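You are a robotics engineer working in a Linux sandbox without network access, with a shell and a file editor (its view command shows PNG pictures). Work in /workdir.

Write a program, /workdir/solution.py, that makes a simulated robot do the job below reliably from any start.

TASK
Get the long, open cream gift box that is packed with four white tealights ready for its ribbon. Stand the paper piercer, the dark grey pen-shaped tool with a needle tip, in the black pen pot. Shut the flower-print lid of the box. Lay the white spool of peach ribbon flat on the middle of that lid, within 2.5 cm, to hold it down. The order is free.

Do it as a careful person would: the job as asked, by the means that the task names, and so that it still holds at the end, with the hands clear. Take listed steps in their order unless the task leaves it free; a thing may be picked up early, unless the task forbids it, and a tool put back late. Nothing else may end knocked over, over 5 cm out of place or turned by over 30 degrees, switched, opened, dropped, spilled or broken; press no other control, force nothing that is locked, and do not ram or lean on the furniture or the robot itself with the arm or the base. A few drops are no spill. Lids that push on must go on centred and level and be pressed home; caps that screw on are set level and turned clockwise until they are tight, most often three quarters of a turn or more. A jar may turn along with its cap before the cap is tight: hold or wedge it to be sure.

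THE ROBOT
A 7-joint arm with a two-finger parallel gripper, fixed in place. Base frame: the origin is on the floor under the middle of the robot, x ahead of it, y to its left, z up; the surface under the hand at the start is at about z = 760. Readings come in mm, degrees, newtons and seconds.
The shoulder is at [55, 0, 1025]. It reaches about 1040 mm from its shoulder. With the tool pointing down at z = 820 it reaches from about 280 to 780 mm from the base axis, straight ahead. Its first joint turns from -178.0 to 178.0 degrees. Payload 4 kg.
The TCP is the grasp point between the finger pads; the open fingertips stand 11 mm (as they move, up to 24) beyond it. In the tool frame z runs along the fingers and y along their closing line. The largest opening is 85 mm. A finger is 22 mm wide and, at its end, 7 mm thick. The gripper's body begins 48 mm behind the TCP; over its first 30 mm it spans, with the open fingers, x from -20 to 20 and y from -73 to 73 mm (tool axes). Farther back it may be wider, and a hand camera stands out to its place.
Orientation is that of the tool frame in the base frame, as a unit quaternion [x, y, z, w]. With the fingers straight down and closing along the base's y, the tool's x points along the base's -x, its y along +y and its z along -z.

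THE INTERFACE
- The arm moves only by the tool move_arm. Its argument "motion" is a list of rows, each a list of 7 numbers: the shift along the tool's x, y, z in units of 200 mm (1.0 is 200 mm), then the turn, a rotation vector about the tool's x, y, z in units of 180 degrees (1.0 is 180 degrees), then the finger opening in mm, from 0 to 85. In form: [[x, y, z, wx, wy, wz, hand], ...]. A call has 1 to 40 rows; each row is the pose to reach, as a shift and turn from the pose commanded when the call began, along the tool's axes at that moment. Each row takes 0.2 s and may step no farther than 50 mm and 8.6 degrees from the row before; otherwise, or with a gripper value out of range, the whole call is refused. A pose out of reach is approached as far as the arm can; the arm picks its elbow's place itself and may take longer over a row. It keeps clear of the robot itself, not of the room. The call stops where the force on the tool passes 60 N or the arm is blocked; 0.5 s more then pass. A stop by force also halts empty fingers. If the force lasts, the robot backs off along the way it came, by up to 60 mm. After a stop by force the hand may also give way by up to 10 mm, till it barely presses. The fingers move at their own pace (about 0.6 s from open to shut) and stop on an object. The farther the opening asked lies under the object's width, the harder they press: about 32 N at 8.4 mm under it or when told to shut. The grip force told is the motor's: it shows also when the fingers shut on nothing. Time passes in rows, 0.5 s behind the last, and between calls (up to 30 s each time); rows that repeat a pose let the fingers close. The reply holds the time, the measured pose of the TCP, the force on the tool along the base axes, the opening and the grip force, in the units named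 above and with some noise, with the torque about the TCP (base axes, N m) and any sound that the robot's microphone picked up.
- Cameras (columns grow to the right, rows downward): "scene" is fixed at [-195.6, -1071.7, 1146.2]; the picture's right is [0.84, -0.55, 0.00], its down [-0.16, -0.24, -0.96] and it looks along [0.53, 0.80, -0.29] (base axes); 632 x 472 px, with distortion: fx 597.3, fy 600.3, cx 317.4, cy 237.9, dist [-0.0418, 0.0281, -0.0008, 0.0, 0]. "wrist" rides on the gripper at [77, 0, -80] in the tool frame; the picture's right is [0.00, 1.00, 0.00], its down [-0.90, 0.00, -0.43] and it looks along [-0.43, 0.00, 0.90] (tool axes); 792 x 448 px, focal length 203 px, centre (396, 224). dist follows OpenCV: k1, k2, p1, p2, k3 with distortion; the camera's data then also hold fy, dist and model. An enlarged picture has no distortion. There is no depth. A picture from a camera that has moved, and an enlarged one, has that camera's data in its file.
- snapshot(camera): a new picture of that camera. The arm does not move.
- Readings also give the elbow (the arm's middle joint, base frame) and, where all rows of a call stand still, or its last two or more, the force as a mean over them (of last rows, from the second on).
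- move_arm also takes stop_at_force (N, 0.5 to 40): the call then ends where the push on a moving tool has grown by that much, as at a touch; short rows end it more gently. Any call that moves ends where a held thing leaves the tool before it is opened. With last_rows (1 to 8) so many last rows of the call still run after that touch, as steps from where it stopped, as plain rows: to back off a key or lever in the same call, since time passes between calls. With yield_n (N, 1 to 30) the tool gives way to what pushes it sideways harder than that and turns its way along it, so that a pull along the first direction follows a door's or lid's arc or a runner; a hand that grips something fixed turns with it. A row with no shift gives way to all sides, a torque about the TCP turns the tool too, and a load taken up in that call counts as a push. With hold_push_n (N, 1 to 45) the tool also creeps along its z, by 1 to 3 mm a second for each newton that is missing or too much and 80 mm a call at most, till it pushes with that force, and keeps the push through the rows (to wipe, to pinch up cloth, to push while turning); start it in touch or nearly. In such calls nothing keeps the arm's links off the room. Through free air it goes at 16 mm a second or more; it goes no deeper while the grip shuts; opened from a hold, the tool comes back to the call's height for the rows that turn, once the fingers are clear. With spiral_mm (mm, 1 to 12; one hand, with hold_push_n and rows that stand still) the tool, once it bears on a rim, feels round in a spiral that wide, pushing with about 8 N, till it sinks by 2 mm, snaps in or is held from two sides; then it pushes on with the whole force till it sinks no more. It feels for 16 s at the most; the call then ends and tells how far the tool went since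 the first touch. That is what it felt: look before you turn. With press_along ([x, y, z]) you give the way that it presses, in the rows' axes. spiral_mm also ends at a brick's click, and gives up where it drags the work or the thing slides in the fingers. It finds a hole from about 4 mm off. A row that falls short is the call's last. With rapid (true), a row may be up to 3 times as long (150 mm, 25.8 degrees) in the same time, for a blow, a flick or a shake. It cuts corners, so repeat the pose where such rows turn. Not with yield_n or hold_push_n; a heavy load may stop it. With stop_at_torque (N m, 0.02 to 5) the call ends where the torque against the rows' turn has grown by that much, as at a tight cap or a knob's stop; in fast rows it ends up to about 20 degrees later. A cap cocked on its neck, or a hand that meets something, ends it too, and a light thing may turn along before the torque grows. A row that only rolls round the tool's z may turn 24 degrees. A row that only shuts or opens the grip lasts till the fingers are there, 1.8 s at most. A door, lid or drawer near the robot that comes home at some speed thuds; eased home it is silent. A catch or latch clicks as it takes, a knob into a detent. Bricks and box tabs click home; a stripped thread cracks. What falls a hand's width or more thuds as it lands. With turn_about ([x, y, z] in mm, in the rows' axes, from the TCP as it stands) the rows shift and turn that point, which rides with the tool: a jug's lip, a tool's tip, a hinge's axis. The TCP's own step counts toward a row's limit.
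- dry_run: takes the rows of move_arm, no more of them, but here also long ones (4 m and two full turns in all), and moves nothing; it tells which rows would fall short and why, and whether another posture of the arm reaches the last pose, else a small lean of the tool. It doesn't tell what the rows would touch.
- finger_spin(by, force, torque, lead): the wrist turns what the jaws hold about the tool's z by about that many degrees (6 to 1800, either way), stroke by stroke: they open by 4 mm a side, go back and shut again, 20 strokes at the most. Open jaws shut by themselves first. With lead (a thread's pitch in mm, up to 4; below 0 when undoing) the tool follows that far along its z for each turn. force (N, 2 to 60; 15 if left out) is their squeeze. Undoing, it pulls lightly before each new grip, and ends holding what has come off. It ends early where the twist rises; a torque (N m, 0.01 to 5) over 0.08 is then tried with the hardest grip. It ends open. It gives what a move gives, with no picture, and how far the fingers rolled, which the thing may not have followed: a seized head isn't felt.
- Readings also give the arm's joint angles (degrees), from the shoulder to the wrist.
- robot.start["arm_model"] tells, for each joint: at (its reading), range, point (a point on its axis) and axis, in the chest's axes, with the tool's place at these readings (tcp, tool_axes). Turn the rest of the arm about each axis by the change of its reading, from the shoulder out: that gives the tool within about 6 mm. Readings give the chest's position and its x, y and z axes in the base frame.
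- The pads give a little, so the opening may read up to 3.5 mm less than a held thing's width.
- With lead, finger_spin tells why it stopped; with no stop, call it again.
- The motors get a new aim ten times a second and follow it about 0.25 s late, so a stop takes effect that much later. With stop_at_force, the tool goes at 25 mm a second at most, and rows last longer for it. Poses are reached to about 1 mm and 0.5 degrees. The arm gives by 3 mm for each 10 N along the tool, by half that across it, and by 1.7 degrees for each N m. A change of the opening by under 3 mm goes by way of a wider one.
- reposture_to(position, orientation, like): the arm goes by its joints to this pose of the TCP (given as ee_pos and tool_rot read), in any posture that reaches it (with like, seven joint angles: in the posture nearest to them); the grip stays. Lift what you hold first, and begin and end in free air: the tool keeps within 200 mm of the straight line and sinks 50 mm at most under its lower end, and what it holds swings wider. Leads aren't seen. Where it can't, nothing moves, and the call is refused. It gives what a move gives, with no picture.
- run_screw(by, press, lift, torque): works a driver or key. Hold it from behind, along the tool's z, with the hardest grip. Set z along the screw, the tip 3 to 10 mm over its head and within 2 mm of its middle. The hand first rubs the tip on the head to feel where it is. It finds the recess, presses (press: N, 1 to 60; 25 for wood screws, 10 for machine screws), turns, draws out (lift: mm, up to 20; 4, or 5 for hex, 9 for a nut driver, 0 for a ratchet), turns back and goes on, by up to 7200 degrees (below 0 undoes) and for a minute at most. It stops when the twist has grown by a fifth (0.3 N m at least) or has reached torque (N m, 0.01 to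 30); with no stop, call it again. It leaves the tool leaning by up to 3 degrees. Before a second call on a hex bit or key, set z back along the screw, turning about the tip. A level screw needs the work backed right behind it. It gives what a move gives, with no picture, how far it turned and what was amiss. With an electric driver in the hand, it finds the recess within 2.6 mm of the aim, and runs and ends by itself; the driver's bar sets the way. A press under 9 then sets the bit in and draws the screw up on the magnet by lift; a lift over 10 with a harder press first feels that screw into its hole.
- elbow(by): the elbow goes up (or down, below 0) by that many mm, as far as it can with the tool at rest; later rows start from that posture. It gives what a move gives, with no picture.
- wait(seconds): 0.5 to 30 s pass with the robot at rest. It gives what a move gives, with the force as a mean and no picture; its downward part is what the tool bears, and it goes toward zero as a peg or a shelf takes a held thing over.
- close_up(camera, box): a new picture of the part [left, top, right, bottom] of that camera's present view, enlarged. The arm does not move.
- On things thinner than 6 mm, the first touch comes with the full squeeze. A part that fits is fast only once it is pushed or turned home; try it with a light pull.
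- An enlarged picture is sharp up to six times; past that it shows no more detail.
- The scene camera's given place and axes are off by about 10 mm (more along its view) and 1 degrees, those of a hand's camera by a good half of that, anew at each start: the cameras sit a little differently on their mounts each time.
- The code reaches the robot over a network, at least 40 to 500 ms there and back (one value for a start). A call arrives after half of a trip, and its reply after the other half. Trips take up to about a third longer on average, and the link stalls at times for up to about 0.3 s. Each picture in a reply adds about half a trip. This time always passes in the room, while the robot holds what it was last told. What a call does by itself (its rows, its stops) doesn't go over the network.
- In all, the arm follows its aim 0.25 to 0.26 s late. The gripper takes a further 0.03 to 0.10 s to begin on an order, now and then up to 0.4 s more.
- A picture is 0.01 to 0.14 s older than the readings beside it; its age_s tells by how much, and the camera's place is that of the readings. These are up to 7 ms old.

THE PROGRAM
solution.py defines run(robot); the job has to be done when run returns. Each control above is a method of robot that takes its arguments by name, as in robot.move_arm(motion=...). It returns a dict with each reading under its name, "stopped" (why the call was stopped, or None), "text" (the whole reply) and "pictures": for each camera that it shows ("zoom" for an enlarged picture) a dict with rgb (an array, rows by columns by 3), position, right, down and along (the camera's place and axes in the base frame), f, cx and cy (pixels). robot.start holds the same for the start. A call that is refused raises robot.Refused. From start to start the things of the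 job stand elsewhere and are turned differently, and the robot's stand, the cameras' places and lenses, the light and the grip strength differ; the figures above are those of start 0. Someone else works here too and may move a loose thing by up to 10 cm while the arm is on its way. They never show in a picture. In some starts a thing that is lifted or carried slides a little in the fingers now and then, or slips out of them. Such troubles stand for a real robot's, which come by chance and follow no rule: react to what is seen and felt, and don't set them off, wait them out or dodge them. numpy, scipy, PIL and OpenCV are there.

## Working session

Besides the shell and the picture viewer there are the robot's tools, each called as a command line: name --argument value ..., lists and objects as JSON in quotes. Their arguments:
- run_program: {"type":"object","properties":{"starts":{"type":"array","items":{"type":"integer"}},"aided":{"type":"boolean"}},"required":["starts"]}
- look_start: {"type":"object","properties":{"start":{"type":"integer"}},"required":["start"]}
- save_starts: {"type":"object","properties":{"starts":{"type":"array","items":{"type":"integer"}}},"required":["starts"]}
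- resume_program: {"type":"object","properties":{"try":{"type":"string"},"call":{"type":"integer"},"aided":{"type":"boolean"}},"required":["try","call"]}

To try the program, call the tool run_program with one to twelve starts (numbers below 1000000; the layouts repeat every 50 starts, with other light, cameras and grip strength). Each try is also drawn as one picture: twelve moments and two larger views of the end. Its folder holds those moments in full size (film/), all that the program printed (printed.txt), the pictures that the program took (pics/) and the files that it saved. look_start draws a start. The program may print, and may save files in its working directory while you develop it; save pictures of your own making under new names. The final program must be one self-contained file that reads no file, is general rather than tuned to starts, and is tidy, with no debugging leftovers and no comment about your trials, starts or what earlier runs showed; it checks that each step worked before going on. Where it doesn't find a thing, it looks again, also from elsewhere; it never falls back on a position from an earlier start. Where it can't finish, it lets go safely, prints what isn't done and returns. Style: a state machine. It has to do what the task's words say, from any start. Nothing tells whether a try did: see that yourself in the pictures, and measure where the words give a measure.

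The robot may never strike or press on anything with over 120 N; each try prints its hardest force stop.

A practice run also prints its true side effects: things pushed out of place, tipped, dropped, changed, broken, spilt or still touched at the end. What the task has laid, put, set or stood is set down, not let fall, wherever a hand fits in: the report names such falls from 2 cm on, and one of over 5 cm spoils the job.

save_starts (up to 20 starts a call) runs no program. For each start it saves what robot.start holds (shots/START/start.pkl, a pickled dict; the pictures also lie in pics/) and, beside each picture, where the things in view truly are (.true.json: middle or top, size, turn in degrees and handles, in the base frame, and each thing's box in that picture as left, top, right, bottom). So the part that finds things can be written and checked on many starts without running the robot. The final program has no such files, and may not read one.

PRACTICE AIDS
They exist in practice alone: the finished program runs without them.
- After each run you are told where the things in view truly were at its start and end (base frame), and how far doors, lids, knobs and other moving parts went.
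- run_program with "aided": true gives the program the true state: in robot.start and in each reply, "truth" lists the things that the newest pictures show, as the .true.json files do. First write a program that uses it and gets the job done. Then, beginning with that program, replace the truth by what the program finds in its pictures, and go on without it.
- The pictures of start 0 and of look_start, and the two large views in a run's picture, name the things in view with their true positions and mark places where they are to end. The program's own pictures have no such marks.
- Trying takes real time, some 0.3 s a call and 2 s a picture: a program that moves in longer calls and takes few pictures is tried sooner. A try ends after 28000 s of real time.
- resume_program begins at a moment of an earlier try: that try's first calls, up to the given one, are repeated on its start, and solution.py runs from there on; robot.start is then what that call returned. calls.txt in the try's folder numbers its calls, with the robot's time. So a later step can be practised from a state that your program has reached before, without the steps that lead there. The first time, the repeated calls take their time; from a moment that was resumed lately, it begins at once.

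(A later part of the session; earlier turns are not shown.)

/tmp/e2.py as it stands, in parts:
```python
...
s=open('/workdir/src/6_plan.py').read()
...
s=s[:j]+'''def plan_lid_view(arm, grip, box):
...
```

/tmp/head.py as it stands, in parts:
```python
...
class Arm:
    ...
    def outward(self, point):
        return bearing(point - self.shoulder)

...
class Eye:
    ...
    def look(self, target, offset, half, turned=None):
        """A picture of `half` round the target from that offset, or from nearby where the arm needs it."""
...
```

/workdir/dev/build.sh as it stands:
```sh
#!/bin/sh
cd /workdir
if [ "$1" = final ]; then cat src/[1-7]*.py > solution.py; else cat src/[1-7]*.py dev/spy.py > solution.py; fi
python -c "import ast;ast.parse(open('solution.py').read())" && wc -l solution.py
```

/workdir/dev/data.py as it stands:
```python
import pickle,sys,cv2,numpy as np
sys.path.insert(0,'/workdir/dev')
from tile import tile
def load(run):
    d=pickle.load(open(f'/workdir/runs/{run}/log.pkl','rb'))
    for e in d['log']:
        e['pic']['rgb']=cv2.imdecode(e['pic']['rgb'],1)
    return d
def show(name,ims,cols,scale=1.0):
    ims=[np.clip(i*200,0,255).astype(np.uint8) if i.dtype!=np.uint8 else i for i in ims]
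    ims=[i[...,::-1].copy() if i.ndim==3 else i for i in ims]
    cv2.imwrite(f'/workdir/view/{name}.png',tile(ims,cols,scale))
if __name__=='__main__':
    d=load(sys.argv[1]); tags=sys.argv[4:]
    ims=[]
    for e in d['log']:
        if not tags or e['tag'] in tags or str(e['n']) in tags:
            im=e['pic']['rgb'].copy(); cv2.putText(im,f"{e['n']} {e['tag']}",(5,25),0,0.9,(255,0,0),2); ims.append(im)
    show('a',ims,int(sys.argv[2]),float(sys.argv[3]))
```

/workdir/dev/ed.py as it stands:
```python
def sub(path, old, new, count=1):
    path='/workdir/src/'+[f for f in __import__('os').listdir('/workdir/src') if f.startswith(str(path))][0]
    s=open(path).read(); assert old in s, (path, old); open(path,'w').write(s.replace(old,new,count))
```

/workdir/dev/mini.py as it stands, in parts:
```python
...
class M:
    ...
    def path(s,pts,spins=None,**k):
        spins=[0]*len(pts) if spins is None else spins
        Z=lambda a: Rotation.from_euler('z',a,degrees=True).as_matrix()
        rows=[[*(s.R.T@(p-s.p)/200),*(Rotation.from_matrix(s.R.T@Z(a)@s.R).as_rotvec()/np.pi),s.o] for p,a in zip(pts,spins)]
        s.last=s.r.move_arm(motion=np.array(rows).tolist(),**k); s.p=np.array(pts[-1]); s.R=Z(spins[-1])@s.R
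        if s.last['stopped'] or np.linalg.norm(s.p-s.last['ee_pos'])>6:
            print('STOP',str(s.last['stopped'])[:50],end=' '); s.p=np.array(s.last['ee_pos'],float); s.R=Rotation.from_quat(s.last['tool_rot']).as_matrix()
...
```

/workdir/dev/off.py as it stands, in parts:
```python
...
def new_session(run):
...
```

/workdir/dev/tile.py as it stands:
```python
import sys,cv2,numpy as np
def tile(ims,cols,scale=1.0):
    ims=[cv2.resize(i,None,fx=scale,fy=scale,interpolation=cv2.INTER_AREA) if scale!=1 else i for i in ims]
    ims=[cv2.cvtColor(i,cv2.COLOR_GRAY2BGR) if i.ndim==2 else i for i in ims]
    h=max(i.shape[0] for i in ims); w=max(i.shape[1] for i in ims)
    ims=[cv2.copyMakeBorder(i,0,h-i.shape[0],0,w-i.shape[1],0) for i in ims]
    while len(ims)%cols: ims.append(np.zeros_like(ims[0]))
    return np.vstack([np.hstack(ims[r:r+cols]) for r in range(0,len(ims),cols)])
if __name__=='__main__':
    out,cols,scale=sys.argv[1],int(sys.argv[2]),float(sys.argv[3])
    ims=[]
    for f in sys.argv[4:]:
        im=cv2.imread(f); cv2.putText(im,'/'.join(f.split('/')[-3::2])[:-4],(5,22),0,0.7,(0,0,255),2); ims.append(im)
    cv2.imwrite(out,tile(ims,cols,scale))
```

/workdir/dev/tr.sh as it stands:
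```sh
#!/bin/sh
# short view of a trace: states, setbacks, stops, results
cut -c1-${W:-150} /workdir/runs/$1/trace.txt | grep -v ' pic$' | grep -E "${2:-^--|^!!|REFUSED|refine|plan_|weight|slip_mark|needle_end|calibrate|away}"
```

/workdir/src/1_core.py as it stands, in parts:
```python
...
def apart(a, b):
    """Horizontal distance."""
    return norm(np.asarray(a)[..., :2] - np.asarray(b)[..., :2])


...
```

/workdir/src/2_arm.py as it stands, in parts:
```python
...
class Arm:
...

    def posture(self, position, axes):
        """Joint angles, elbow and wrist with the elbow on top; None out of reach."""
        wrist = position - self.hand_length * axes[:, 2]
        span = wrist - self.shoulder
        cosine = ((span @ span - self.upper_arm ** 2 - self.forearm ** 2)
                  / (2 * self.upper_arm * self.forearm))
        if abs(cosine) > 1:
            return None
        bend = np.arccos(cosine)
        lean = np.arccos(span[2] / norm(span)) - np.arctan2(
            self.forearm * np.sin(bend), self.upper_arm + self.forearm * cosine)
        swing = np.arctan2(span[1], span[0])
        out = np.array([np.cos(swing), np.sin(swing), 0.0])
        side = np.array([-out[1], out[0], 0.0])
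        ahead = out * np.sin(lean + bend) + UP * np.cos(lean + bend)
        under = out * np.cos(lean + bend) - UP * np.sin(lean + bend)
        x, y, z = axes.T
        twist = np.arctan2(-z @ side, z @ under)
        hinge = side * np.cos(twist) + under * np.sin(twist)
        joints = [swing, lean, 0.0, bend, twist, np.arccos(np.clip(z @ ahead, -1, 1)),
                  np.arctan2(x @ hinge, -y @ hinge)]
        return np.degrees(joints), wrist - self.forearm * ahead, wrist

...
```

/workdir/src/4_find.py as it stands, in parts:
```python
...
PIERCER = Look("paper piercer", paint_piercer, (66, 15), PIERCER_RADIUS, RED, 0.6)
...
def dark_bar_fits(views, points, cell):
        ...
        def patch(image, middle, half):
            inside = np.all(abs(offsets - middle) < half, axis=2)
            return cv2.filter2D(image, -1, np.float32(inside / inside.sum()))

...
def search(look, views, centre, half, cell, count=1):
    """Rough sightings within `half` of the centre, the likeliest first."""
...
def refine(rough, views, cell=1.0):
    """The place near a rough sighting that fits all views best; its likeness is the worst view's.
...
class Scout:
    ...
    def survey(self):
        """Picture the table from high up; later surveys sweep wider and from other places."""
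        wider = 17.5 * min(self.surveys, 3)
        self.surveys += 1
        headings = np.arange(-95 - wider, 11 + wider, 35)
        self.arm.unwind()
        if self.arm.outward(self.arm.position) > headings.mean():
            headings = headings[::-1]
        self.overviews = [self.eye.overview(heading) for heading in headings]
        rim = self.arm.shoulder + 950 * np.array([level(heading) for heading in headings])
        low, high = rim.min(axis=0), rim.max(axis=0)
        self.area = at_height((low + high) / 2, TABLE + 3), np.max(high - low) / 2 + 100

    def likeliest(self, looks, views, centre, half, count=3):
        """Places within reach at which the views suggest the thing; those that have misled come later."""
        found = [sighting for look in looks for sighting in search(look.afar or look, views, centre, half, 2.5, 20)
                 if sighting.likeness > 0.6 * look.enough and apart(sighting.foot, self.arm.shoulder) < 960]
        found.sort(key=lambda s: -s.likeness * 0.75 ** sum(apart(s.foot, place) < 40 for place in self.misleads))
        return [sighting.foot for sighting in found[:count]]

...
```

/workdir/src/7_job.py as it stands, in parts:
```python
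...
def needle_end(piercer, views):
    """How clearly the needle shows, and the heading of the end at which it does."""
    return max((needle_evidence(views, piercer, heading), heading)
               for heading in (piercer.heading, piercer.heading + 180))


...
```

```bash
cd /workdir && sh dev/tr.sh 035_start13 '^[0-9]+ (move|repo)' | awk '$1>=696 && $1<=712' | cut -c1-130; sh dev/tr.sh 035_start13 '.' | sed -n '/slip_mark 40/,$p' | head -24 | cut -c1-250;  python - <<'E'
import sys; sys.path.insert(0,'/workdir/dev')
from data import load
print([e['n'] for e in load('035_start13')['log'] if e['tag']=='find_piercer'][:30])
E
```

```text
696 move 5 t 1764.3 [-53.7, -323.9, 1058.4] F [0.2, 0.0, -0.3] w 85.2 [176, 15, -87, 102, 14, 71, 16] 
697 move 1 t 1765.3 [-53.1, -323.2, 1069.8] F [0.3, 0.0, 0.4] w 85.2 [174, 15, -88, 101, 13, 73, 16] 
698 reposture_to REFUSED it found no way there; nothing moved
699 move 25 t 1766.4 [-49.7, -327.3, 1069.6] F [0.3, -0.2, -0.3] w 85.2 [175, 14, -87, 100, 12, 72, 17] 
700 move 22 t 1767.3 [-47.7, -330.0, 1070.2] F [-0.6, -0.2, 0.0] w 85.2 [175, 13, -87, 101, 11, 71, 18] 
701 move 5 t 1768.2 [-49.0, -331.3, 1071.2] F [0.1, 0.4, 1.5] w 85.2 [175, 13, -86, 100, 12, 71, 17] 
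702 move 1 t 1769.1 [-48.9, -331.5, 1069.7] F [-0.2, 0.2, 0.6] w 85.2 [176, 13, -86, 100, 12, 71, 17] 
703 reposture_to REFUSED it found no way there; nothing moved
704 move 22 t 1770.2 [-47.6, -332.1, 1069.6] F [-0.6, 0.0, 0.1] w 85.2 [176, 16, -89, 101, 14, 72, 14] 
705 move 3 t 1771.5 [-47.7, -332.0, 1069.6] F [-0.8, -0.2, -0.3] w 85.2 [176, 16, -89, 101, 14, 72, 14] 
706 move 8 t 1773.8 [-48.1, -331.6, 1119.6] F [0.1, 0.8, 0.2] w 85.2 [173, 14, -92, 92, 12, 80, 17] 
707 move 5 t 1774.7 [-51.4, -340.6, 1116.0] F [0.0, -0.1, 0.7] w 85.2 [175, 16, -92, 93, 15, 79, 12] 
708 move 3 t 1775.9 [-51.9, -341.1, 1087.1] F [0.4, 0.1, -0.6] w 85.2 [175, 14, -88, 98, 13, 73, 13] 
709 reposture_to REFUSED it found no way there; nothing moved
710 move 26 t 1777.0 [-48.7, -342.9, 1088.1] F [0.9, -0.2, -0.9] w 85.2 [175, 16, -91, 98, 15, 73, 12] 
711 move 5 t 1777.9 [-49.2, -344.2, 1088.2] F [-0.3, -1.2, -0.6] w 85.2 [175, 13, -87, 98, 12, 72, 15] 
712 move 1 t 1778.8 [-49.9, -344.5, 1079.8] F [-0.1, 0.4, -0.1] w 85.2 [176, 12, -84, 99, 10, 70, 18] 
      slip_mark 40 0.0s
182 move 12 t 763.8 [532.5, -77.8, 907.9] F [-0.5, 0.1, 0.4] w 0.1 [-28, 34, -30, 91, 19, 60, -112] 
!! SETBACK what was held slipped out
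-- recover 
183 move 3 t 765.3 [532.8, -78.6, 908.2] F [0.1, -0.2, 0.1] w 24.1 [-28, 34, -30, 91, 19, 60, -112] 
184 move 8 t 767.6 [532.7, -79.2, 958.5] F [-0.1, 0.3, -0.2] w 24.1 [-30, 31, -32, 86, 18, 67, -111] 
185 move 16 t 771.5 [504.4, -74.6, 1069.7] F [-1.7, 0.1, -0.5] w 85.2 [-52, 22, -61, 88, 23, 72, -20] 
186 repo 0 t 775.1 [503.8, -74.4, 1070.1] F [-0.6, 0.1, -0.8] w 85.2 [-10, 12, -1, 89, 0, 69, 0] 
-- measure_pot 
-- find_piercer 
187 move 13 t 778.5 [459.3, -119.9, 892.3] F [0.6, 0.6, 0.4] w 85.2 [-38, 27, -16, 105, -9, 50, 101] 
189 move 10 t 781.5 [479.9, -62.5, 904.9] F [-1.2, 0.1, 0.0] w 85.2 [-6, 24, 4, 105, -3, 50, 27] 
191 move 8 t 784.1 [474.4, -81.9, 905.2] F [0.7, -0.4, 0.3] w 85.2 [2, 24, 17, 106, -8, 50, -15] 
      search [<paper piercer/piercer [618.9, -132.8, 763.0] h45.0 L0.79>] 0.2s
      refine <paper piercer/piercer [634.1, -124.8, 755.1] h45.5 L0.75> 0.1s
      needle_end [0.002 45.469] 0.0s
193 move 8 t 787.0 [409.9, -61.1, 1093.0] F [-0.1, 1.0, 0.7] w 85.2 [7, -9, 14, 109, 3, 60, -3] 
      search [<paper piercer/piercer [531.9, -72.3, 763.0] h70.0 L0.62> <paper piercer/piercer [631.9, -119.8, 763.0] h35.0 L0.51> <paper piercer/pier
195 move 10 t 790.8 [534.7, -131.6, 886.6] F [0.1, -0.2, -0.1] w 85.2 [-15, 28, 15, 107, -38, 41, 84] 
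197 move 5 t 792.8 [579.1, -101.0, 904.5] F [-0.7, 0.7, 0.2] w 85.2 [6, 38, 30, 84, -21, 62, 40] 
199 move 7 t 795.2 [573.0, -121.2, 905.1] F [-0.4, 0.5, -1.1] w 85.2 [12, 40, 43, 85, -29, 64, 1] 
      search [<paper piercer/piercer [627.9, -125.8, 763.0] h35.0 L0.56>] 0.2s
      refine <paper piercer/piercer [626.3, -126.4, 758.5] h45.8 L0.55> 0.1s
201 move 13 t 799.0 [598.1, -81.4, 886.9] F [0.5, 0.3, 0.0] w 85.2 [-9, 33, 13, 97, -34, 44, 77] 
[156, 158, 160, 171, 173, 175, 188, 190, 192, 194, 196, 198, 200, 202, 204, 206, 210, 212, 214, 216, 218, 220, 222, 224, 226, 228, 230, 232, 234, 236]
```

```bash
cd /workdir && python dev/data.py 035_start13 2 0.8 188 190 192 194; sh dev/tr.sh 035_start13 '^[0-9]+ (move|repo)' | awk '{s=$0; sub(/.*w [0-9.]+ \[/,"",s); split(s,j,","); if (j[1]>150 && !f) {f=1; print p4; print p3; print p2; print p; print $0}; p4=p3; p3=p2; p2=p; p=$0}' | cut -c1-130
```

```text
568 move 10 t 1498.4 [-107.5, -395.5, 1168.4] F [-0.1, 0.4, 0.7] w 85.2 [-56, -3, 56, 90, 2, 70, -1] 
570 move 10 t 1501.6 [-303.3, -227.8, 1167.2] F [0.7, 0.2, -1.0] w 85.2 [-71, -6, 71, 90, 8, 70, -6] 
572 move 28 t 1511.6 [-279.7, 156.5, 1069.2] F [0.2, 0.5, 0.6] w 85.2 [-144, -1, 72, 105, -14, 66, 58] 
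573 move 7 t 1513.7 [-348.9, 188.9, 1070.5] F [0.4, 0.7, 0.6] w 85.2 [-152, 22, 76, 91, -26, 75, 26] 
574 reposture_to REFUSED it found no way there; nothing moved
```

View /workdir/view/a.png

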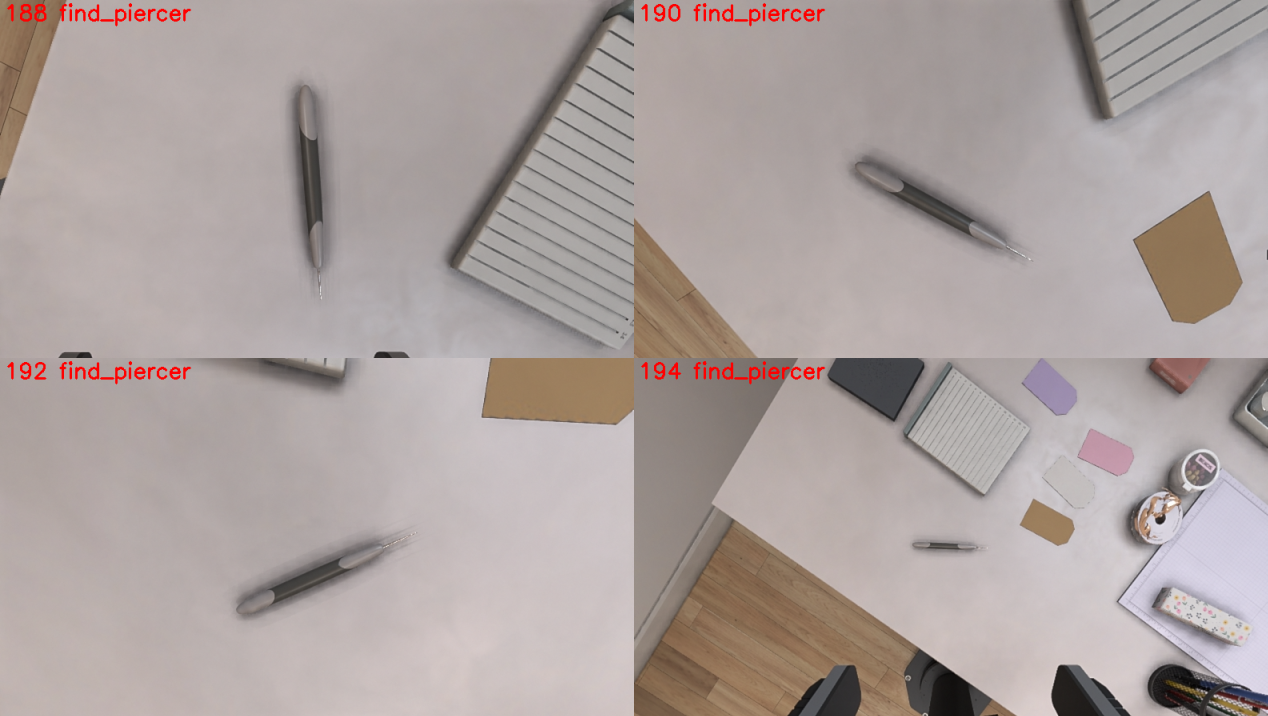

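```bash
cd /workdir && cat > /tmp/e.py <<'E'
import sys; sys.path.insert(0,'/workdir/dev')
from ed import sub
sub(4,'''            return cv2.filter2D(image, -1, np.float32(inside / inside.sum()))''','''            return cv2.filter2D(image, -1, np.float32(inside / inside.sum()), borderType=cv2.BORDER_CONSTANT)''')
sub(4,'''sighting.likeness > 0.6 * look.enough and apart(sighting.foot, self.arm.shoulder) < 960]''','''sighting.likeness > 0.6 * look.enough and self.arm.works_at(sighting.foot)]''')
sub(4,'''min(self.surveys, 3)''','''min(self.surveys, 2)''')
sub(2,'''    def posture(self''','''    def works_at(self, point):
        """Whether that place on the table is neither too near, too far nor behind the robot."""
        return 230 < apart(point, self.shoulder) < 960 and -135 < self.outward(point) < 90

    def posture(self''')
E
python /tmp/e.py; sh dev/build.sh; cat > /tmp/t10.py <<'E'
import sys; sys.path.insert(0,'/workdir/dev')
from off import *
d,arm,eye,views=new_session('035_start13')
for ns,c in (((188,190,192),(532,-79)),((156,158,160),(620,-230)),((196,198,200),(632,-120)),((202,204,206),(632,-120))):
    vs=views(*ns); r=search(PIERCER,vs,np.array([*c,763.]),40,2.0)[0]; s=refine(r,vs); print(r.foot,r.likeness,s.foot,s.likeness,needle_end(s,vs))
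E
OMP_NUM_THREADS=1 python /tmp/t10.py
```

```text
1687 solution.py
[534. -71. 763.] 0.6183193325996399 [533.65 -69.64 757.1 ] 0.92681473 (np.float32(0.16372971), np.float64(258.25860647560586))
[ 608. -228.  763.] 0.5625093579292297 [ 600.4  -229.8   758.79] 0.8086772 (np.float32(0.14964911), np.float64(-2.46067575503477))
[ 628. -124.  763.] 0.5527331829071045 [ 631.02 -121.8   758.26] 0.5630104 (np.float32(-0.00032075247), np.float64(225.87527564256317))
[ 642. -110.  763.] 0.5097032785415649 [ 635.06 -117.45  758.84] 0.44189194 (np.float32(-0.00028970838), np.float64(225.6521805884653))
```

run_program --starts '[13,17,18,19,21,22]'

```text
start 13: the program ran to its end; ended at 758 s after 373 calls; force stops 0; side effects: none; picture: runs/036_start13/film.png
truly, at the start (base frame, mm): paper piercer middle [365.0, -600.0, 772.0], turned -109.0 degrees; pen pot top [214.0, -444.0, 764.0], turned -13.0 degrees; flowered gift box lid middle [360.0, -512.0, 808.0], turned to 110.0 degrees (shut 0.0, open 135.0); peach ribbon spool middle [515.0, -438.0, 767.0], turned 54.0 degrees; pencil middle [235.0, -420.0, 849.0], turned -132.0 degrees; pen middle [206.0, -417.0, 835.0], turned -77.0 degrees; pen middle [241.0, -451.0, 835.0], turned 169.0 degrees; pencil middle [192.0, -468.0, 849.0], turned 49.0 degrees; pen middle [223.0, -471.0, 835.0], turned 107.0 degrees; marker pen middle [198.0, -438.0, 831.0], turned 94.0 degrees; pen pot middle [214.0, -444.0, 809.0], turned -13.0 degrees; tealight middle [371.0, -450.0, 776.0], turned -135.0 degrees; tealight middle [349.0, -481.0, 775.0], turned -68.0 degrees; flowered gift box middle [339.0, -497.0, 776.0], turned -124.0 degrees; tealight middle [328.0, -513.0, 775.0], turned -1.0 degrees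; tealight middle [307.0, -544.0, 775.0], turned 66.0 degrees
truly, at the end (base frame, mm): paper piercer middle [236.0, -439.0, 828.0], turned 27.0 degrees; pen pot top [214.0, -444.0, 764.0], turned -13.0 degrees; flowered gift box lid middle [311.0, -495.0, 784.0], turned to -0.0 degrees (shut 0.0, open 135.0); peach ribbon spool middle [526.0, -430.0, 768.0], turned -81.0 degrees; pencil middle [235.0, -420.0, 849.0], turned -132.0 degrees; pen middle [241.0, -450.0, 834.0], turned 175.0 degrees; pen middle [206.0, -417.0, 835.0], turned -77.0 degrees; pen middle [223.0, -471.0, 835.0], turned 107.0 degrees; marker pen middle [198.0, -438.0, 831.0], turned 94.0 degrees; pencil middle [192.0, -468.0, 849.0], turned 50.0 degrees; chipboard tag middle [541.0, -258.0, 761.0], turned -127.0 degrees; ribbon middle [504.0, -453.0, 772.0], its own corners [[493.0, -421.0, 772.0], [493.0, -421.0, 763.0], [551.0, -418.0, 762.0], [559.0, -422.0, 763.0]], 58% lying open; pen pot middle [214.0, -444.0, 809.0], turned -13.0 degrees; flowered gift box middle [313.0, -496.0, 774.0], turned -121.0 degrees; chipboard tag middle [601.0, -304.0, 761.0], turned -141.0 degrees; bead pot lid middle [564.0, -502.0, 784.0], turned -107.0 degrees
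truly, parts that move: flowered gift box lid turns from 0 (shut) to 135 (open) degrees: 110 at the start, -0 to 110 on the way, -0 at the end; punch lever turns from 0 (shut) to 20 (open) degrees: -0 at the start, -0 to -0 on the way, -0 at the end; press crank turns from 0 (shut) to 360 (open) degrees: -0 at the start, -0 to -0 on the way, -0 at the end
While laying the spool on the lid: there is no way to bring the spool over the lid.
While laying the spool on the lid: there is no way to bring the spool over the lid.
While laying the spool on the lid: there is no way to bring the spool over the lid.
While laying the spool on the lid: there is no way to bring the spool over the lid.
While laying the spool on the lid: there is no way to bring the spool over the lid.
While laying the spool on the lid: there is no way to bring the spool over the lid.
While laying the spool on the lid: the ribbon spool is no longer where it was.
While laying the spool on the lid: there is no way to bring the spool over the lid.
While laying the spool on the lid: there is no way to bring the spool over the lid.
While laying the spool on the lid: there is no way to bring the spool over the lid.
Not done: laying the spool on the lid.

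start 17: the program ran to its end; ended at 296 s after 135 calls; force stops 0; side effects: none; picture: runs/036_start17/film.png
truly, at the start (base frame, mm): paper piercer middle [330.0, -706.0, 770.0], turned -109.0 degrees; pen pot top [64.0, -508.0, 764.0], turned 81.0 degrees; flowered gift box lid middle [325.0, -618.0, 806.0], turned to 110.0 degrees (shut 0.0, open 135.0); peach ribbon spool middle [431.0, -658.0, 771.0], turned -135.0 degrees; chipboard tag middle [506.0, -364.0, 761.0], turned -127.0 degrees; score board middle [675.0, -245.0, 767.0], turned -135.0 degrees; chipboard tag middle [566.0, -410.0, 761.0], turned -141.0 degrees; chipboard tag middle [605.0, -477.0, 761.0], turned -123.0 degrees; chipboard tag middle [721.0, -396.0, 761.0], turned -139.0 degrees; piercing mat middle [792.0, -113.0, 764.0], turned -131.0 degrees
truly, at the end (base frame, mm): paper piercer middle [87.0, -513.0, 828.0], turned -14.0 degrees; pen pot top [64.0, -508.0, 764.0], turned 81.0 degrees; flowered gift box lid middle [302.0, -602.0, 784.0], turned to -0.0 degrees (shut 0.0, open 135.0); peach ribbon spool middle [305.0, -604.0, 791.0], turned 167.0 degrees; pencil middle [90.0, -528.0, 849.0], turned 144.0 degrees; pen middle [91.0, -497.0, 834.0], turned -159.0 degrees; pen middle [70.0, -481.0, 835.0], turned -97.0 degrees; pencil middle [39.0, -488.0, 849.0], turned -38.0 degrees; marker pen middle [60.0, -524.0, 831.0], turned -172.0 degrees; pen middle [38.0, -518.0, 835.0], turned 17.0 degrees; pen pot middle [64.0, -508.0, 809.0], turned 81.0 degrees; ribbon middle [304.0, -603.0, 791.0], its own corners [[326.0, -577.0, 796.0], [326.0, -577.0, 787.0], [280.0, -577.0, 787.0], [280.0, -576.0, 796.0]], 15% lying open; flowered gift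 box middle [304.0, -603.0, 774.0], turned -124.0 degrees; grid pad middle [298.0, -720.0, 762.0], turned -135.0 degrees; chipboard tag middle [506.0, -364.0, 761.0], turned -127.0 degrees
truly, parts that move: flowered gift box lid turns from 0 (shut) to 135 (open) degrees: 110 at the start, -0 to 110 on the way, -0 at the end
The box is ready for its ribbon.

start 18: the program ran to its end; ended at 494 s after 194 calls; force stops 0; side effects: none; picture: runs/036_start18/film.png
truly, at the start (base frame, mm): paper piercer middle [682.0, -166.0, 770.0], turned -64.0 degrees; pen pot top [370.0, -498.0, 764.0], turned 24.0 degrees; flowered gift box lid middle [617.0, -107.0, 806.0], turned to 110.0 degrees (shut 0.0, open 135.0); peach ribbon spool middle [720.0, -60.0, 771.0], turned -90.0 degrees; tealight middle [580.0, -56.0, 773.0], turned -90.0 degrees; tealight middle [588.0, -93.0, 773.0], turned -23.0 degrees; flowered gift box middle [591.0, -112.0, 774.0], turned -79.0 degrees; chipboard tag middle [565.0, 200.0, 761.0], turned -82.0 degrees; tealight middle [595.0, -131.0, 773.0], turned 44.0 degrees; tealight middle [602.0, -168.0, 773.0], turned 111.0 degrees; chipboard tag middle [640.0, 210.0, 761.0], turned -96.0 degrees; ribbon middle [718.0, -61.0, 771.0], its own corners [[689.0, -46.0, 776.0], [689.0, -46.0, 767.0], [699.0, -91.0, 767.0], [698.0, -91.0, 776.0]], 14% lying open; bead pot lid middle [760.0, 57.0, 784.0], turned -90.0 degrees; bead pot middle [763.0, 57.0, 773.0], turned -90.0 degrees; chipboard tag middle [715.0, 190.0, 761.0], turned -78.0 degrees
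truly, at the end (base frame, mm): paper piercer middle [382.0, -481.0, 827.0], turned 53.0 degrees; pen pot top [370.0, -498.0, 764.0], turned 24.0 degrees; flowered gift box lid middle [589.0, -113.0, 784.0], turned to -0.0 degrees (shut 0.0, open 135.0); peach ribbon spool middle [593.0, -110.0, 791.0], turned -12.0 degrees; ribbon middle [593.0, -113.0, 791.0], its own corners [[573.0, -138.0, 796.0], [573.0, -138.0, 787.0], [618.0, -137.0, 787.0], [618.0, -137.0, 796.0]], 15% lying open; flowered gift box middle [591.0, -112.0, 774.0], turned -79.0 degrees; grid pad middle [670.0, -198.0, 762.0], turned -90.0 degrees; bone folder middle [629.0, -307.0, 768.0], turned -148.0 degrees; finished gift middle [746.0, -242.0, 782.0], turned -132.0 degrees; bead pot lid middle [760.0, 57.0, 784.0], turned -90.0 degrees; bead pot middle [763.0, 57.0, 773.0], turned -90.0 degrees; chipboard tag middle [565.0, 200.0, 761.0], turned -82.0 degrees; pencil middle [373.0, -466.0, 849.0], turned -96.0 degrees
truly, parts that move: flowered gift box lid turns from 0 (shut) to 135 (open) degrees: 110 at the start, -0 to 110 on the way, -0 at the end; green gift box lid turns from 0 (shut) to 135 (open) degrees: -0 at the start, -0 to -0 on the way, -0 at the end
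While standing the piercer in the pot: what was held slipped out.
While standing the piercer in the pot: what was held slipped out.
The box is ready for its ribbon.

start 19: the program ran to its end; ended at 385 s after 164 calls; force stops 0; side effects: none; picture: runs/036_start19/film.png
truly, at the start (base frame, mm): paper piercer middle [682.0, -166.0, 770.0], turned -64.0 degrees; pen pot top [436.0, -489.0, 764.0], turned -96.0 degrees; flowered gift box lid middle [617.0, -107.0, 806.0], turned to 110.0 degrees (shut 0.0, open 135.0); peach ribbon spool middle [720.0, -60.0, 771.0], turned -90.0 degrees; tealight middle [580.0, -56.0, 773.0], turned -90.0 degrees; tealight middle [588.0, -93.0, 773.0], turned -23.0 degrees; flowered gift box middle [591.0, -112.0, 774.0], turned -79.0 degrees; tealight middle [595.0, -131.0, 773.0], turned 44.0 degrees; tealight middle [602.0, -168.0, 773.0], turned 111.0 degrees; chipboard tag middle [565.0, 200.0, 761.0], turned -82.0 degrees; ribbon middle [718.0, -61.0, 771.0], its own corners [[689.0, -46.0, 776.0], [689.0, -46.0, 767.0], [699.0, -91.0, 767.0], [698.0, -91.0, 776.0]], 14% lying open; chipboard tag middle [640.0, 210.0, 761.0], turned -96.0 degrees; bead pot lid middle [760.0, 57.0, 784.0], turned -90.0 degrees; grid pad middle [670.0, -198.0, 762.0], turned -90.0 degrees; bead pot middle [763.0, 57.0, 773.0], turned -90.0 degrees; chipboard tag middle [715.0, 190.0, 761.0], turned -78.0 degrees
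truly, at the end (base frame, mm): paper piercer middle [421.0, -509.0, 829.0], turned -109.0 degrees; pen pot top [436.0, -489.0, 764.0], turned -96.0 degrees; flowered gift box lid middle [589.0, -112.0, 784.0], turned to -0.0 degrees (shut 0.0, open 135.0); peach ribbon spool middle [589.0, -110.0, 791.0], turned -13.0 degrees; ribbon middle [589.0, -112.0, 791.0], its own corners [[568.0, -137.0, 796.0], [568.0, -137.0, 787.0], [614.0, -137.0, 787.0], [614.0, -138.0, 796.0]], 15% lying open; flowered gift box middle [591.0, -112.0, 774.0], turned -79.0 degrees; grid pad middle [670.0, -198.0, 762.0], turned -90.0 degrees; bone folder middle [629.0, -307.0, 768.0], turned -148.0 degrees; finished gift middle [746.0, -242.0, 782.0], turned -132.0 degrees; bead pot lid middle [760.0, 57.0, 784.0], turned -90.0 degrees; bead pot middle [763.0, 57.0, 773.0], turned -90.0 degrees; chipboard tag middle [565.0, 200.0, 761.0], turned -82.0 degrees; pencil middle [410.0, -471.0, 849.0], turned -34.0 degrees; pen middle [462.0, -479.0, 835.0], turned -160.0 degrees; marker pen middle [440.0, -473.0, 831.0], turned 10.0 degrees
truly, parts that move: flowered gift box lid turns from 0 (shut) to 135 (open) degrees: 110 at the start, -0 to 110 on the way, -0 at the end; green gift box lid turns from 0 (shut) to 135 (open) degrees: -0 at the start, -0 to -0 on the way, -0 at the end
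While standing the piercer in the pot: what was held slipped out.
The box is ready for its ribbon.

start 21: the program ran to its end; ended at 403 s after 187 calls; force stops 0; side effects: none; picture: runs/036_start21/film.png
truly, at the start (base frame, mm): paper piercer middle [732.0, -216.0, 770.0], turned -64.0 degrees; pen pot top [380.0, -501.0, 764.0], turned -96.0 degrees; flowered gift box lid middle [667.0, -157.0, 806.0], turned to 110.0 degrees (shut 0.0, open 135.0); peach ribbon spool middle [824.0, -114.0, 771.0], turned -4.0 degrees; pencil middle [354.0, -483.0, 849.0], turned -34.0 degrees; marker pen middle [384.0, -485.0, 831.0], turned 10.0 degrees; pen middle [406.0, -490.0, 835.0], turned -160.0 degrees; pen middle [354.0, -514.0, 835.0], turned 24.0 degrees; pencil middle [406.0, -520.0, 849.0], turned 145.0 degrees; pen middle [376.0, -529.0, 835.0], turned 86.0 degrees; pen pot middle [380.0, -501.0, 809.0], turned -96.0 degrees; tealight middle [652.0, -218.0, 773.0], turned 111.0 degrees; tealight middle [645.0, -181.0, 773.0], turned 44.0 degrees; bone folder middle [679.0, -357.0, 768.0], turned -148.0 degrees; flowered gift box middle [641.0, -162.0, 774.0], turned -79.0 degrees; tealight middle [637.0, -143.0, 773.0], turned -23.0 degrees
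truly, at the end (base frame, mm): paper piercer middle [369.0, -521.0, 829.0], turned -97.0 degrees; pen pot top [380.0, -501.0, 764.0], turned -96.0 degrees; flowered gift box lid middle [639.0, -163.0, 784.0], turned to -0.0 degrees (shut 0.0, open 135.0); peach ribbon spool middle [643.0, -161.0, 791.0], turned -24.0 degrees; ribbon middle [642.0, -163.0, 791.0], its own corners [[617.0, -184.0, 796.0], [617.0, -184.0, 787.0], [662.0, -193.0, 787.0], [662.0, -193.0, 796.0]], 14% lying open; flowered gift box middle [641.0, -162.0, 774.0], turned -79.0 degrees; grid pad middle [720.0, -248.0, 762.0], turned -90.0 degrees; bone folder middle [679.0, -357.0, 768.0], turned -148.0 degrees; pencil middle [354.0, -483.0, 849.0], turned -34.0 degrees; pen middle [406.0, -491.0, 835.0], turned -160.0 degrees; marker pen middle [384.0, -485.0, 831.0], turned 10.0 degrees; pencil middle [406.0, -520.0, 849.0], turned 145.0 degrees; chipboard tag middle [615.0, 150.0, 761.0], turned -82.0 degrees
truly, parts that move: flowered gift box lid turns from 0 (shut) to 135 (open) degrees: 110 at the start, -0 to 110 on the way, -0 at the end; green gift box lid turns from 0 (shut) to 135 (open) degrees: -0 at the start, -0 to -0 on the way, -0 at the end
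While standing the piercer in the pot: what was held slipped out.
While standing the piercer in the pot: what was held slipped out.
The box is ready for its ribbon.

start 22: the program ran to its end; ended at 279 s after 138 calls; force stops 0; side effects: none; picture: runs/036_start22/film.png
truly, at the start (base frame, mm): paper piercer middle [732.0, -266.0, 770.0], turned -64.0 degrees; pen pot top [493.0, -578.0, 764.0], turned -69.0 degrees; flowered gift box lid middle [667.0, -207.0, 806.0], turned to 110.0 degrees (shut 0.0, open 135.0); peach ribbon spool middle [828.0, -175.0, 771.0], turned -96.0 degrees; tealight middle [630.0, -156.0, 773.0], turned -90.0 degrees; tealight middle [637.0, -193.0, 773.0], turned -23.0 degrees; flowered gift box middle [641.0, -212.0, 774.0], turned -79.0 degrees; tealight middle [645.0, -231.0, 773.0], turned 44.0 degrees; tealight middle [652.0, -268.0, 773.0], turned 111.0 degrees; chipboard tag middle [615.0, 100.0, 761.0], turned -82.0 degrees; chipboard tag middle [690.0, 110.0, 761.0], turned -96.0 degrees; bead pot lid middle [810.0, -43.0, 784.0], turned -90.0 degrees; grid pad middle [720.0, -298.0, 762.0], turned -90.0 degrees; bead pot middle [813.0, -43.0, 773.0], turned -90.0 degrees; ribbon middle [826.0, -175.0, 771.0], its own corners [[798.0, -158.0, 776.0], [798.0, -158.0, 767.0], [804.0, -203.0, 767.0], [803.0, -203.0, 776.0]], 14% lying open; chipboard tag middle [765.0, 90.0, 761.0], turned -78.0 degrees
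truly, at the end (base frame, mm): paper piercer middle [491.0, -601.0, 829.0], turned -75.0 degrees; pen pot top [493.0, -578.0, 764.0], turned -69.0 degrees; flowered gift box lid middle [639.0, -213.0, 784.0], turned to -0.0 degrees (shut 0.0, open 135.0); peach ribbon spool middle [641.0, -212.0, 791.0], turned -126.0 degrees; ribbon middle [639.0, -210.0, 791.0], its own corners [[624.0, -182.0, 796.0], [624.0, -182.0, 787.0], [606.0, -224.0, 787.0], [605.0, -224.0, 796.0]], 14% lying open; flowered gift box middle [641.0, -212.0, 774.0], turned -79.0 degrees; grid pad middle [720.0, -298.0, 762.0], turned -90.0 degrees; bone folder middle [679.0, -407.0, 768.0], turned -148.0 degrees; chipboard tag middle [615.0, 100.0, 761.0], turned -82.0 degrees; pen middle [511.0, -557.0, 835.0], turned -133.0 degrees; pencil middle [461.0, -574.0, 849.0], turned -6.0 degrees
truly, parts that move: flowered gift box lid turns from 0 (shut) to 135 (open) degrees: 110 at the start, -0 to 110 on the way, -0 at the end; green gift box lid turns from 0 (shut) to 135 (open) degrees: -0 at the start, -0 to -0 on the way, -0 at the end
The box is ready for its ribbon.
```

```bash
cd /workdir && for s in 13 17 18 19 21 22; do echo "== $s"; sh dev/tr.sh 036_start$s '.' | awk '/^-- (take|shift)_piercer/{printf "\n%s: ",$2; on=1; next} /^-- /{on=0} on && /slip_mark/{printf "mark %s ",$2} on && /^[0-9]+ move/{ for(i=1;i<=NF;i++) if($i=="w") w=$(i+1); if (w<20) printf "[%s rows z%s w%s%s] ",$3,$8,w,($0~/held thing/?" left@"$(NF-4):"")} on && /SETBACK/{printf "SETBACK"}'; echo; done | sed 's/\] w/ w/g'; sh dev/tr.sh 036_start13 'plan_wind|plan_spool|lay_spool|plan_draw' | head -12
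```

```text
== 13

shift_piercer: [3 rows z792.0 w10.4] [27 rows z806.9 w10.4] [12 rows z785.5 w10.4] 
take_piercer: [3 rows z781.7 w9.5] mark 54 [12 rows z908.6 w9.5] mark 54 [25 rows z1082.4 w9.5] mark 53 
== 17

shift_piercer: [3 rows z791.3 w10.6] [24 rows z805.7 w10.6] [11 rows z787.7 w10.6] 
take_piercer: [3 rows z781.7 w9.1] mark 54 [12 rows z908.5 w9.1] mark 52 [22 rows z1081.8 w9.1] mark 54 
== 18

shift_piercer: [3 rows z789.4 w10.5] [23 rows z803.8 w10.5] [11 rows z784.2 w10.5] 
take_piercer: [3 rows z781.5 w9.0] mark 55 [12 rows z908.7 w0.1 left@thing] SETBACK
take_piercer: [3 rows z781.8 w9.6] mark 52 [12 rows z909.5 w9.6] mark 51 [21 rows z1083.5 w0.2 left@held] SETBACK
shift_piercer: [3 rows z789.9 w10.4] [13 rows z803.2 w10.4] [11 rows z790.1 w10.4] 
take_piercer: [3 rows z781.9 w9.1] mark 41 [12 rows z909.5 w9.1] mark 41 [19 rows z1082.4 w8.8] mark 45 
== 19

shift_piercer: [3 rows z789.3 w10.2] [18 rows z803.3 w10.2] [11 rows z784.2 w10.2] 
take_piercer: [3 rows z781.7 w9.8] mark 48 [12 rows z871.7 w0.0 left@thing] SETBACK
take_piercer: [3 rows z781.7 w9.5] mark 52 [12 rows z906.8 w9.5] mark 52 [21 rows z1081.8 w8.6] mark 56 
== 21

shift_piercer: [3 rows z790.1 w10.4] [22 rows z804.4 w10.4] [11 rows z786.0 w10.4] 
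take_piercer: [3 rows z781.7 w9.0] mark 53 [12 rows z909.0 w0.0] SETBACK
shift_piercer: [3 rows z785.1 w10.4] [7 rows z803.8 w10.4] [11 rows z785.1 w10.4] 
take_piercer: [3 rows z781.7 w9.2] mark 41 [12 rows z863.3 w0.0 left@thing] SETBACK
take_piercer: [3 rows z781.8 w9.4] mark 39 [12 rows z907.2 w9.4] mark 39 [37 rows z1082.4 w9.4] mark 39 
== 22

shift_piercer: [3 rows z790.6 w10.4] [20 rows z806.4 w10.4] [11 rows z785.8 w10.4] 
take_piercer: [3 rows z784.0 w10.2] mark 51 [12 rows z896.2 w10.2] mark 50 [18 rows z1079.7 w10.2] mark 50 
      plan_winding [SpoolGrip(heading=26.0, tilt=0) Winding(sweep=102, roll=([ 0., -0.,  0.]), draw=([5.7547184 , 5.55726696, 0.        ]))] 1.0s
      plan_draw [[[523.1, -429.2, 820.9] ..] [[526.7, -425.7, 820.9] ..] [[530.3, -422.3, 820.9] ..]] 0.3s
-- lay_spool <gift box/shut_box [312.4, -497.2, 765.0] h58.3 L0.69>
      plan_spool_grip SpoolGrip(heading=280, tilt=0) 0.2s
-- lay_spool <gift box/shut_box [312.1, -497.3, 765.0] h58.6 L0.67>
      plan_spool_grip SpoolGrip(heading=320, tilt=0) 0.2s
-- lay_spool <gift box/shut_box [312.3, -497.2, 765.0] h58.6 L0.66>
      plan_spool_grip SpoolGrip(heading=300, tilt=0) 0.2s
-- lay_spool <gift box/shut_box [312.3, -497.6, 765.0] h58.4 L0.61>
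      plan_spool_grip SpoolGrip(heading=290, tilt=0) 0.2s
-- lay_spool <gift box/shut_box [312.3, -497.4, 765.0] h58.6 L0.66>
      plan_spool_grip SpoolGrip(heading=290, tilt=0) 0.2s
```

```bash
cd /workdir && cat src/5_pot.py; python dev/data.py 036_start19 3 0.65 take_piercer stand_piercer
```

```text
# --------------------------------------------------------------------------
# A way between the pens
# --------------------------------------------------------------------------

def backdrop_mask(view, near):
    """Where a picture shows the pale table or the wooden floor, also through the pot's mesh."""
    hue, saturation, value = cv2.split(cv2.cvtColor(cv2.GaussianBlur(view.colour, (0, 0), 0.7), cv2.COLOR_RGB2HSV))
    pale = (saturation < 0.28) & (value > 0.42)
    wooden = (abs(hue - 28) < 12) & (saturation < 0.62) & (value > 0.3)
    wire = np.ones((int(1.1 * view.focal / norm(near - view.place)) * 2 + 1,) * 2, np.uint8)
    mask = cv2.morphologyEx((pale | wooden).astype(np.uint8), cv2.MORPH_CLOSE, wire)
    return cv2.morphologyEx(mask, cv2.MORPH_OPEN, wire).astype(np.float32)


def solid_voxels(views, voxels):
    """Where something stands: there all views see one and the same colour, and no backdrop."""
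    middle = voxels.mean(axis=(0, 1, 2))
    tints, things, seen = [], [], 0
    for view in views:
        colour = view.blurred(view.colour, middle, 2.0)
        tints.append(view.sample(colour / (colour.sum(axis=2, keepdims=True) + 0.15), voxels)[0])
        backdrop, in_sight = view.sample(backdrop_mask(view, middle), voxels)
        things.append((1 - backdrop) * in_sight)
        seen = seen + in_sight
    tints, things = np.array(tints), np.array(things)
    agreeing = np.max([thing * np.sum(things * np.exp(-(norm(tints - tint) / 0.12) ** 2), axis=0)
                       for tint, thing in zip(tints, things)], axis=0)
    solidity = (agreeing - 0.5 * (seen - things.sum(axis=0))) / np.maximum(seen, 4)
    solid = ndimage.gaussian_filter(solidity, (1.6, 0.7, 0.7), mode="nearest") > 0.42
    return ndimage.binary_opening(solid, np.ones((3, 2, 2)))


@dataclass
class Pen:
    """A stick in the pot, measured from the middle of the pot's foot."""
    top: np.ndarray
    lean: np.ndarray    # its run for each mm of height
    radius: float


def find_pens(views, pot, cell=1.5):
    """The pens' parts over the rim are sought in columns that fan out as leaning pens do.

    Only a thick pen stands free of the rim. A ballpoint's bright button does not show.
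    """
    apex = 150.0
    heights = np.arange(POT_HEIGHT + 12, PENS_HEIGHT + 2, 2.0)
    columns = grid(np.zeros(3), 54, cell)
    voxels = np.array([columns * (z + apex) / (POT_HEIGHT + apex) + UP * z for z in heights])
    solid = solid_voxels(views, voxels + pot)
    taken, pens = solid[3:].any(axis=0), []
    while taken.any():
        depth = ndimage.gaussian_filter(ndimage.distance_transform_edt(taken) * cell, 0.7) * taken
        peak = np.unravel_index(depth.argmax(), depth.shape)
        from_peak = norm(columns - columns[peak])
        points = voxels[solid & (from_peak < depth[peak] + 3)]
        taken &= from_peak > depth[peak] + 5
        if len(points) < 25:
            continue
        middle, height = points.mean(axis=0), points[:, 2].max()
        off_rim = norm(middle[:2]) < POT_RADIUS - 15
        if off_rim and depth[peak] <= 5.8 and any(norm(pen.top[:2]) < POT_RADIUS - 15 for pen in pens):
            continue
        thick = off_rim or depth[peak] > 5.8
        usual_lean = UP if thick else (middle + UP * apex) / (middle[2] + apex)
        rises = points[:, 2] - middle[2]
        lean = (rises @ (points - middle) / len(points) + 300 * usual_lean) / (rises.var() + 300)
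        radius, to_top = (9.5, -5) if thick else (4.0, 2) if height > 155 else (5.3, 12)
        pens.append(Pen(middle + lean * (height + to_top - middle[2]), lean, radius))
    return pens


class PotRoom:
    """How much room the pens and the wall leave on the way down to each millimetre of the pot."""
    HALF, HEIGHT = 90, 220

    def __init__(self, pot, pens):
        self.pot = pot
        flat = grid(np.zeros(3), self.HALF, 1).astype(np.float32)
        self.room = np.empty((self.HEIGHT, *flat.shape[:2]), np.float32)
        for z in range(self.HEIGHT):
            room = np.hypot(norm(flat) - POT_RADIUS + 1, max(z - POT_HEIGHT + 2, 0)) - 2
            for pen in pens:
                over = z - (pen.top[2] - 0.6 * pen.radius)
                beside = apart(flat, pen.top + pen.lean * min(z - pen.top[2], 0))
                room = np.minimum(room, np.hypot(beside, max(over, 0)) - pen.radius)
            self.room[z] = room
        self.room = np.minimum.accumulate(self.room[::-1])[::-1]

    def at(self, offsets):
        """The room at those offsets from the middle of the pot's foot."""
        cells = np.rint(offsets).astype(np.int32) + [self.HALF, self.HALF, 0]
        x, y, z = np.moveaxis(np.clip(cells, 0, np.array(self.room.shape[::-1]) - 1), -1, 0)
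        return self.room[z, y, x]


@dataclass(frozen=True)
class BackGrip:
    """The lying piercer taken near its back end, with the fingers leaning toward its needle."""
    tilt: float

    @property
    def along(self):
        return np.array([np.cos(np.radians(self.tilt)), 0.0, np.sin(np.radians(self.tilt))])

    def point(self, from_needle):
        """Places on the held piercer's axis, in tool axes."""
        above = np.cross([0.0, 1.0, 0.0], self.along)
        pinch = np.array([-11.0, 0.0, finger_reach(2 * PIERCER_RADIUS)]) + above * (PIERCER_RADIUS - 0.5)
        return pinch + np.multiply.outer(PIERCER_LENGTH - BACK_HOLD - np.asarray(from_needle), self.along)

    def pose(self, piercer):
        axes = attitude(piercer.heading, self.tilt)
        pinch = piercer.foot - level(piercer.heading) * (BARREL_LENGTH / 2 - BACK_HOLD)
        return fingertip_pose(pinch, axes, ROUND_PIERCER, -11), axes

    def raising(self, position, heading):
        """Poses that lift the piercer a little and set the hand upright, the needle low over the table."""
        attitudes = [attitude(heading, tilt) for tilt in (self.tilt, *np.linspace(self.tilt, 0, 11))]
        lifts = [10] + [20 + ((attitudes[0] - axes) @ self.point(0))[2] for axes in attitudes[1:]]
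        return [(position + UP * lift, axes) for lift, axes in zip(lifts, attitudes)]


@dataclass
class Insertion:
    """The needle's place and the tool's axes as the fingers let go; they come from straight above."""
    grip: BackGrip
    needle: np.ndarray
    axes: np.ndarray
    room: float

    @property
    def position(self):
        return self.needle - self.axes @ self.grip.point(0)

    @property
    def hover(self):
        return self.position + UP * (TABLE + OVER_PENS - self.needle[2]), self.axes


def plan_insertions(arm, pens, grips):
    """Ways into the pot, the best first: clear of the pens, deep, and near the rim it will lean on."""
    hand = hand_points(LET_GO)
    hand = hand[hand[:, 2] > -85]
    stations = np.arange(0.0, PIERCER_LENGTH, 4.0)
    radii = np.concatenate([np.zeros(len(hand)), np.interp(stations, [0, 21, 22, 45], [0.5, 0.5, 3, 5]) - 2])
    spots = np.array([(x, y, POT_FLOOR + z) for x, y, z in product(range(-12, 13, 3), range(-12, 13, 3), range(3, 36, 4))
                      if np.hypot(x, y) <= 12], np.float32)
    plans = []
    for grip, heading, lean in product(grips, range(0, 360, 10), (0, 3, 6, 10)):
        axes = attitude(heading, grip.tilt - 90 + lean)
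        position = pens.pot - axes @ grip.point(0)
        strain = max(arm.strain(position + UP * z, axes) for z in (POT_FLOOR + 15, 100, OVER_PENS))
        if strain == np.inf:
            continue
        offsets = ((np.vstack([hand, grip.point(stations)]) - grip.point(0)) @ axes.T).astype(np.float32)
        near = pens.at(offsets + UP * 15) < 22
        room = (pens.at(offsets[near] + spots[:, None]) - radii[near]).min(axis=1)
        toward_rim = -spots @ level(heading) if lean > 0 else -norm(spots[:, :2])
        merit = np.minimum(room, PEN_CLEARANCE) - 0.05 * spots[:, 2] + 0.03 * toward_rim - 0.2 * strain
        best = merit.argmax()
        plan = Insertion(grip, pens.pot + spots[best], axes, room[best])
        if arm.strain(*plan.hover) < np.inf:
            plans.append((merit[best], plan))
    return [plan for _, plan in sorted(plans, key=lambda entry: -entry[0])]
```

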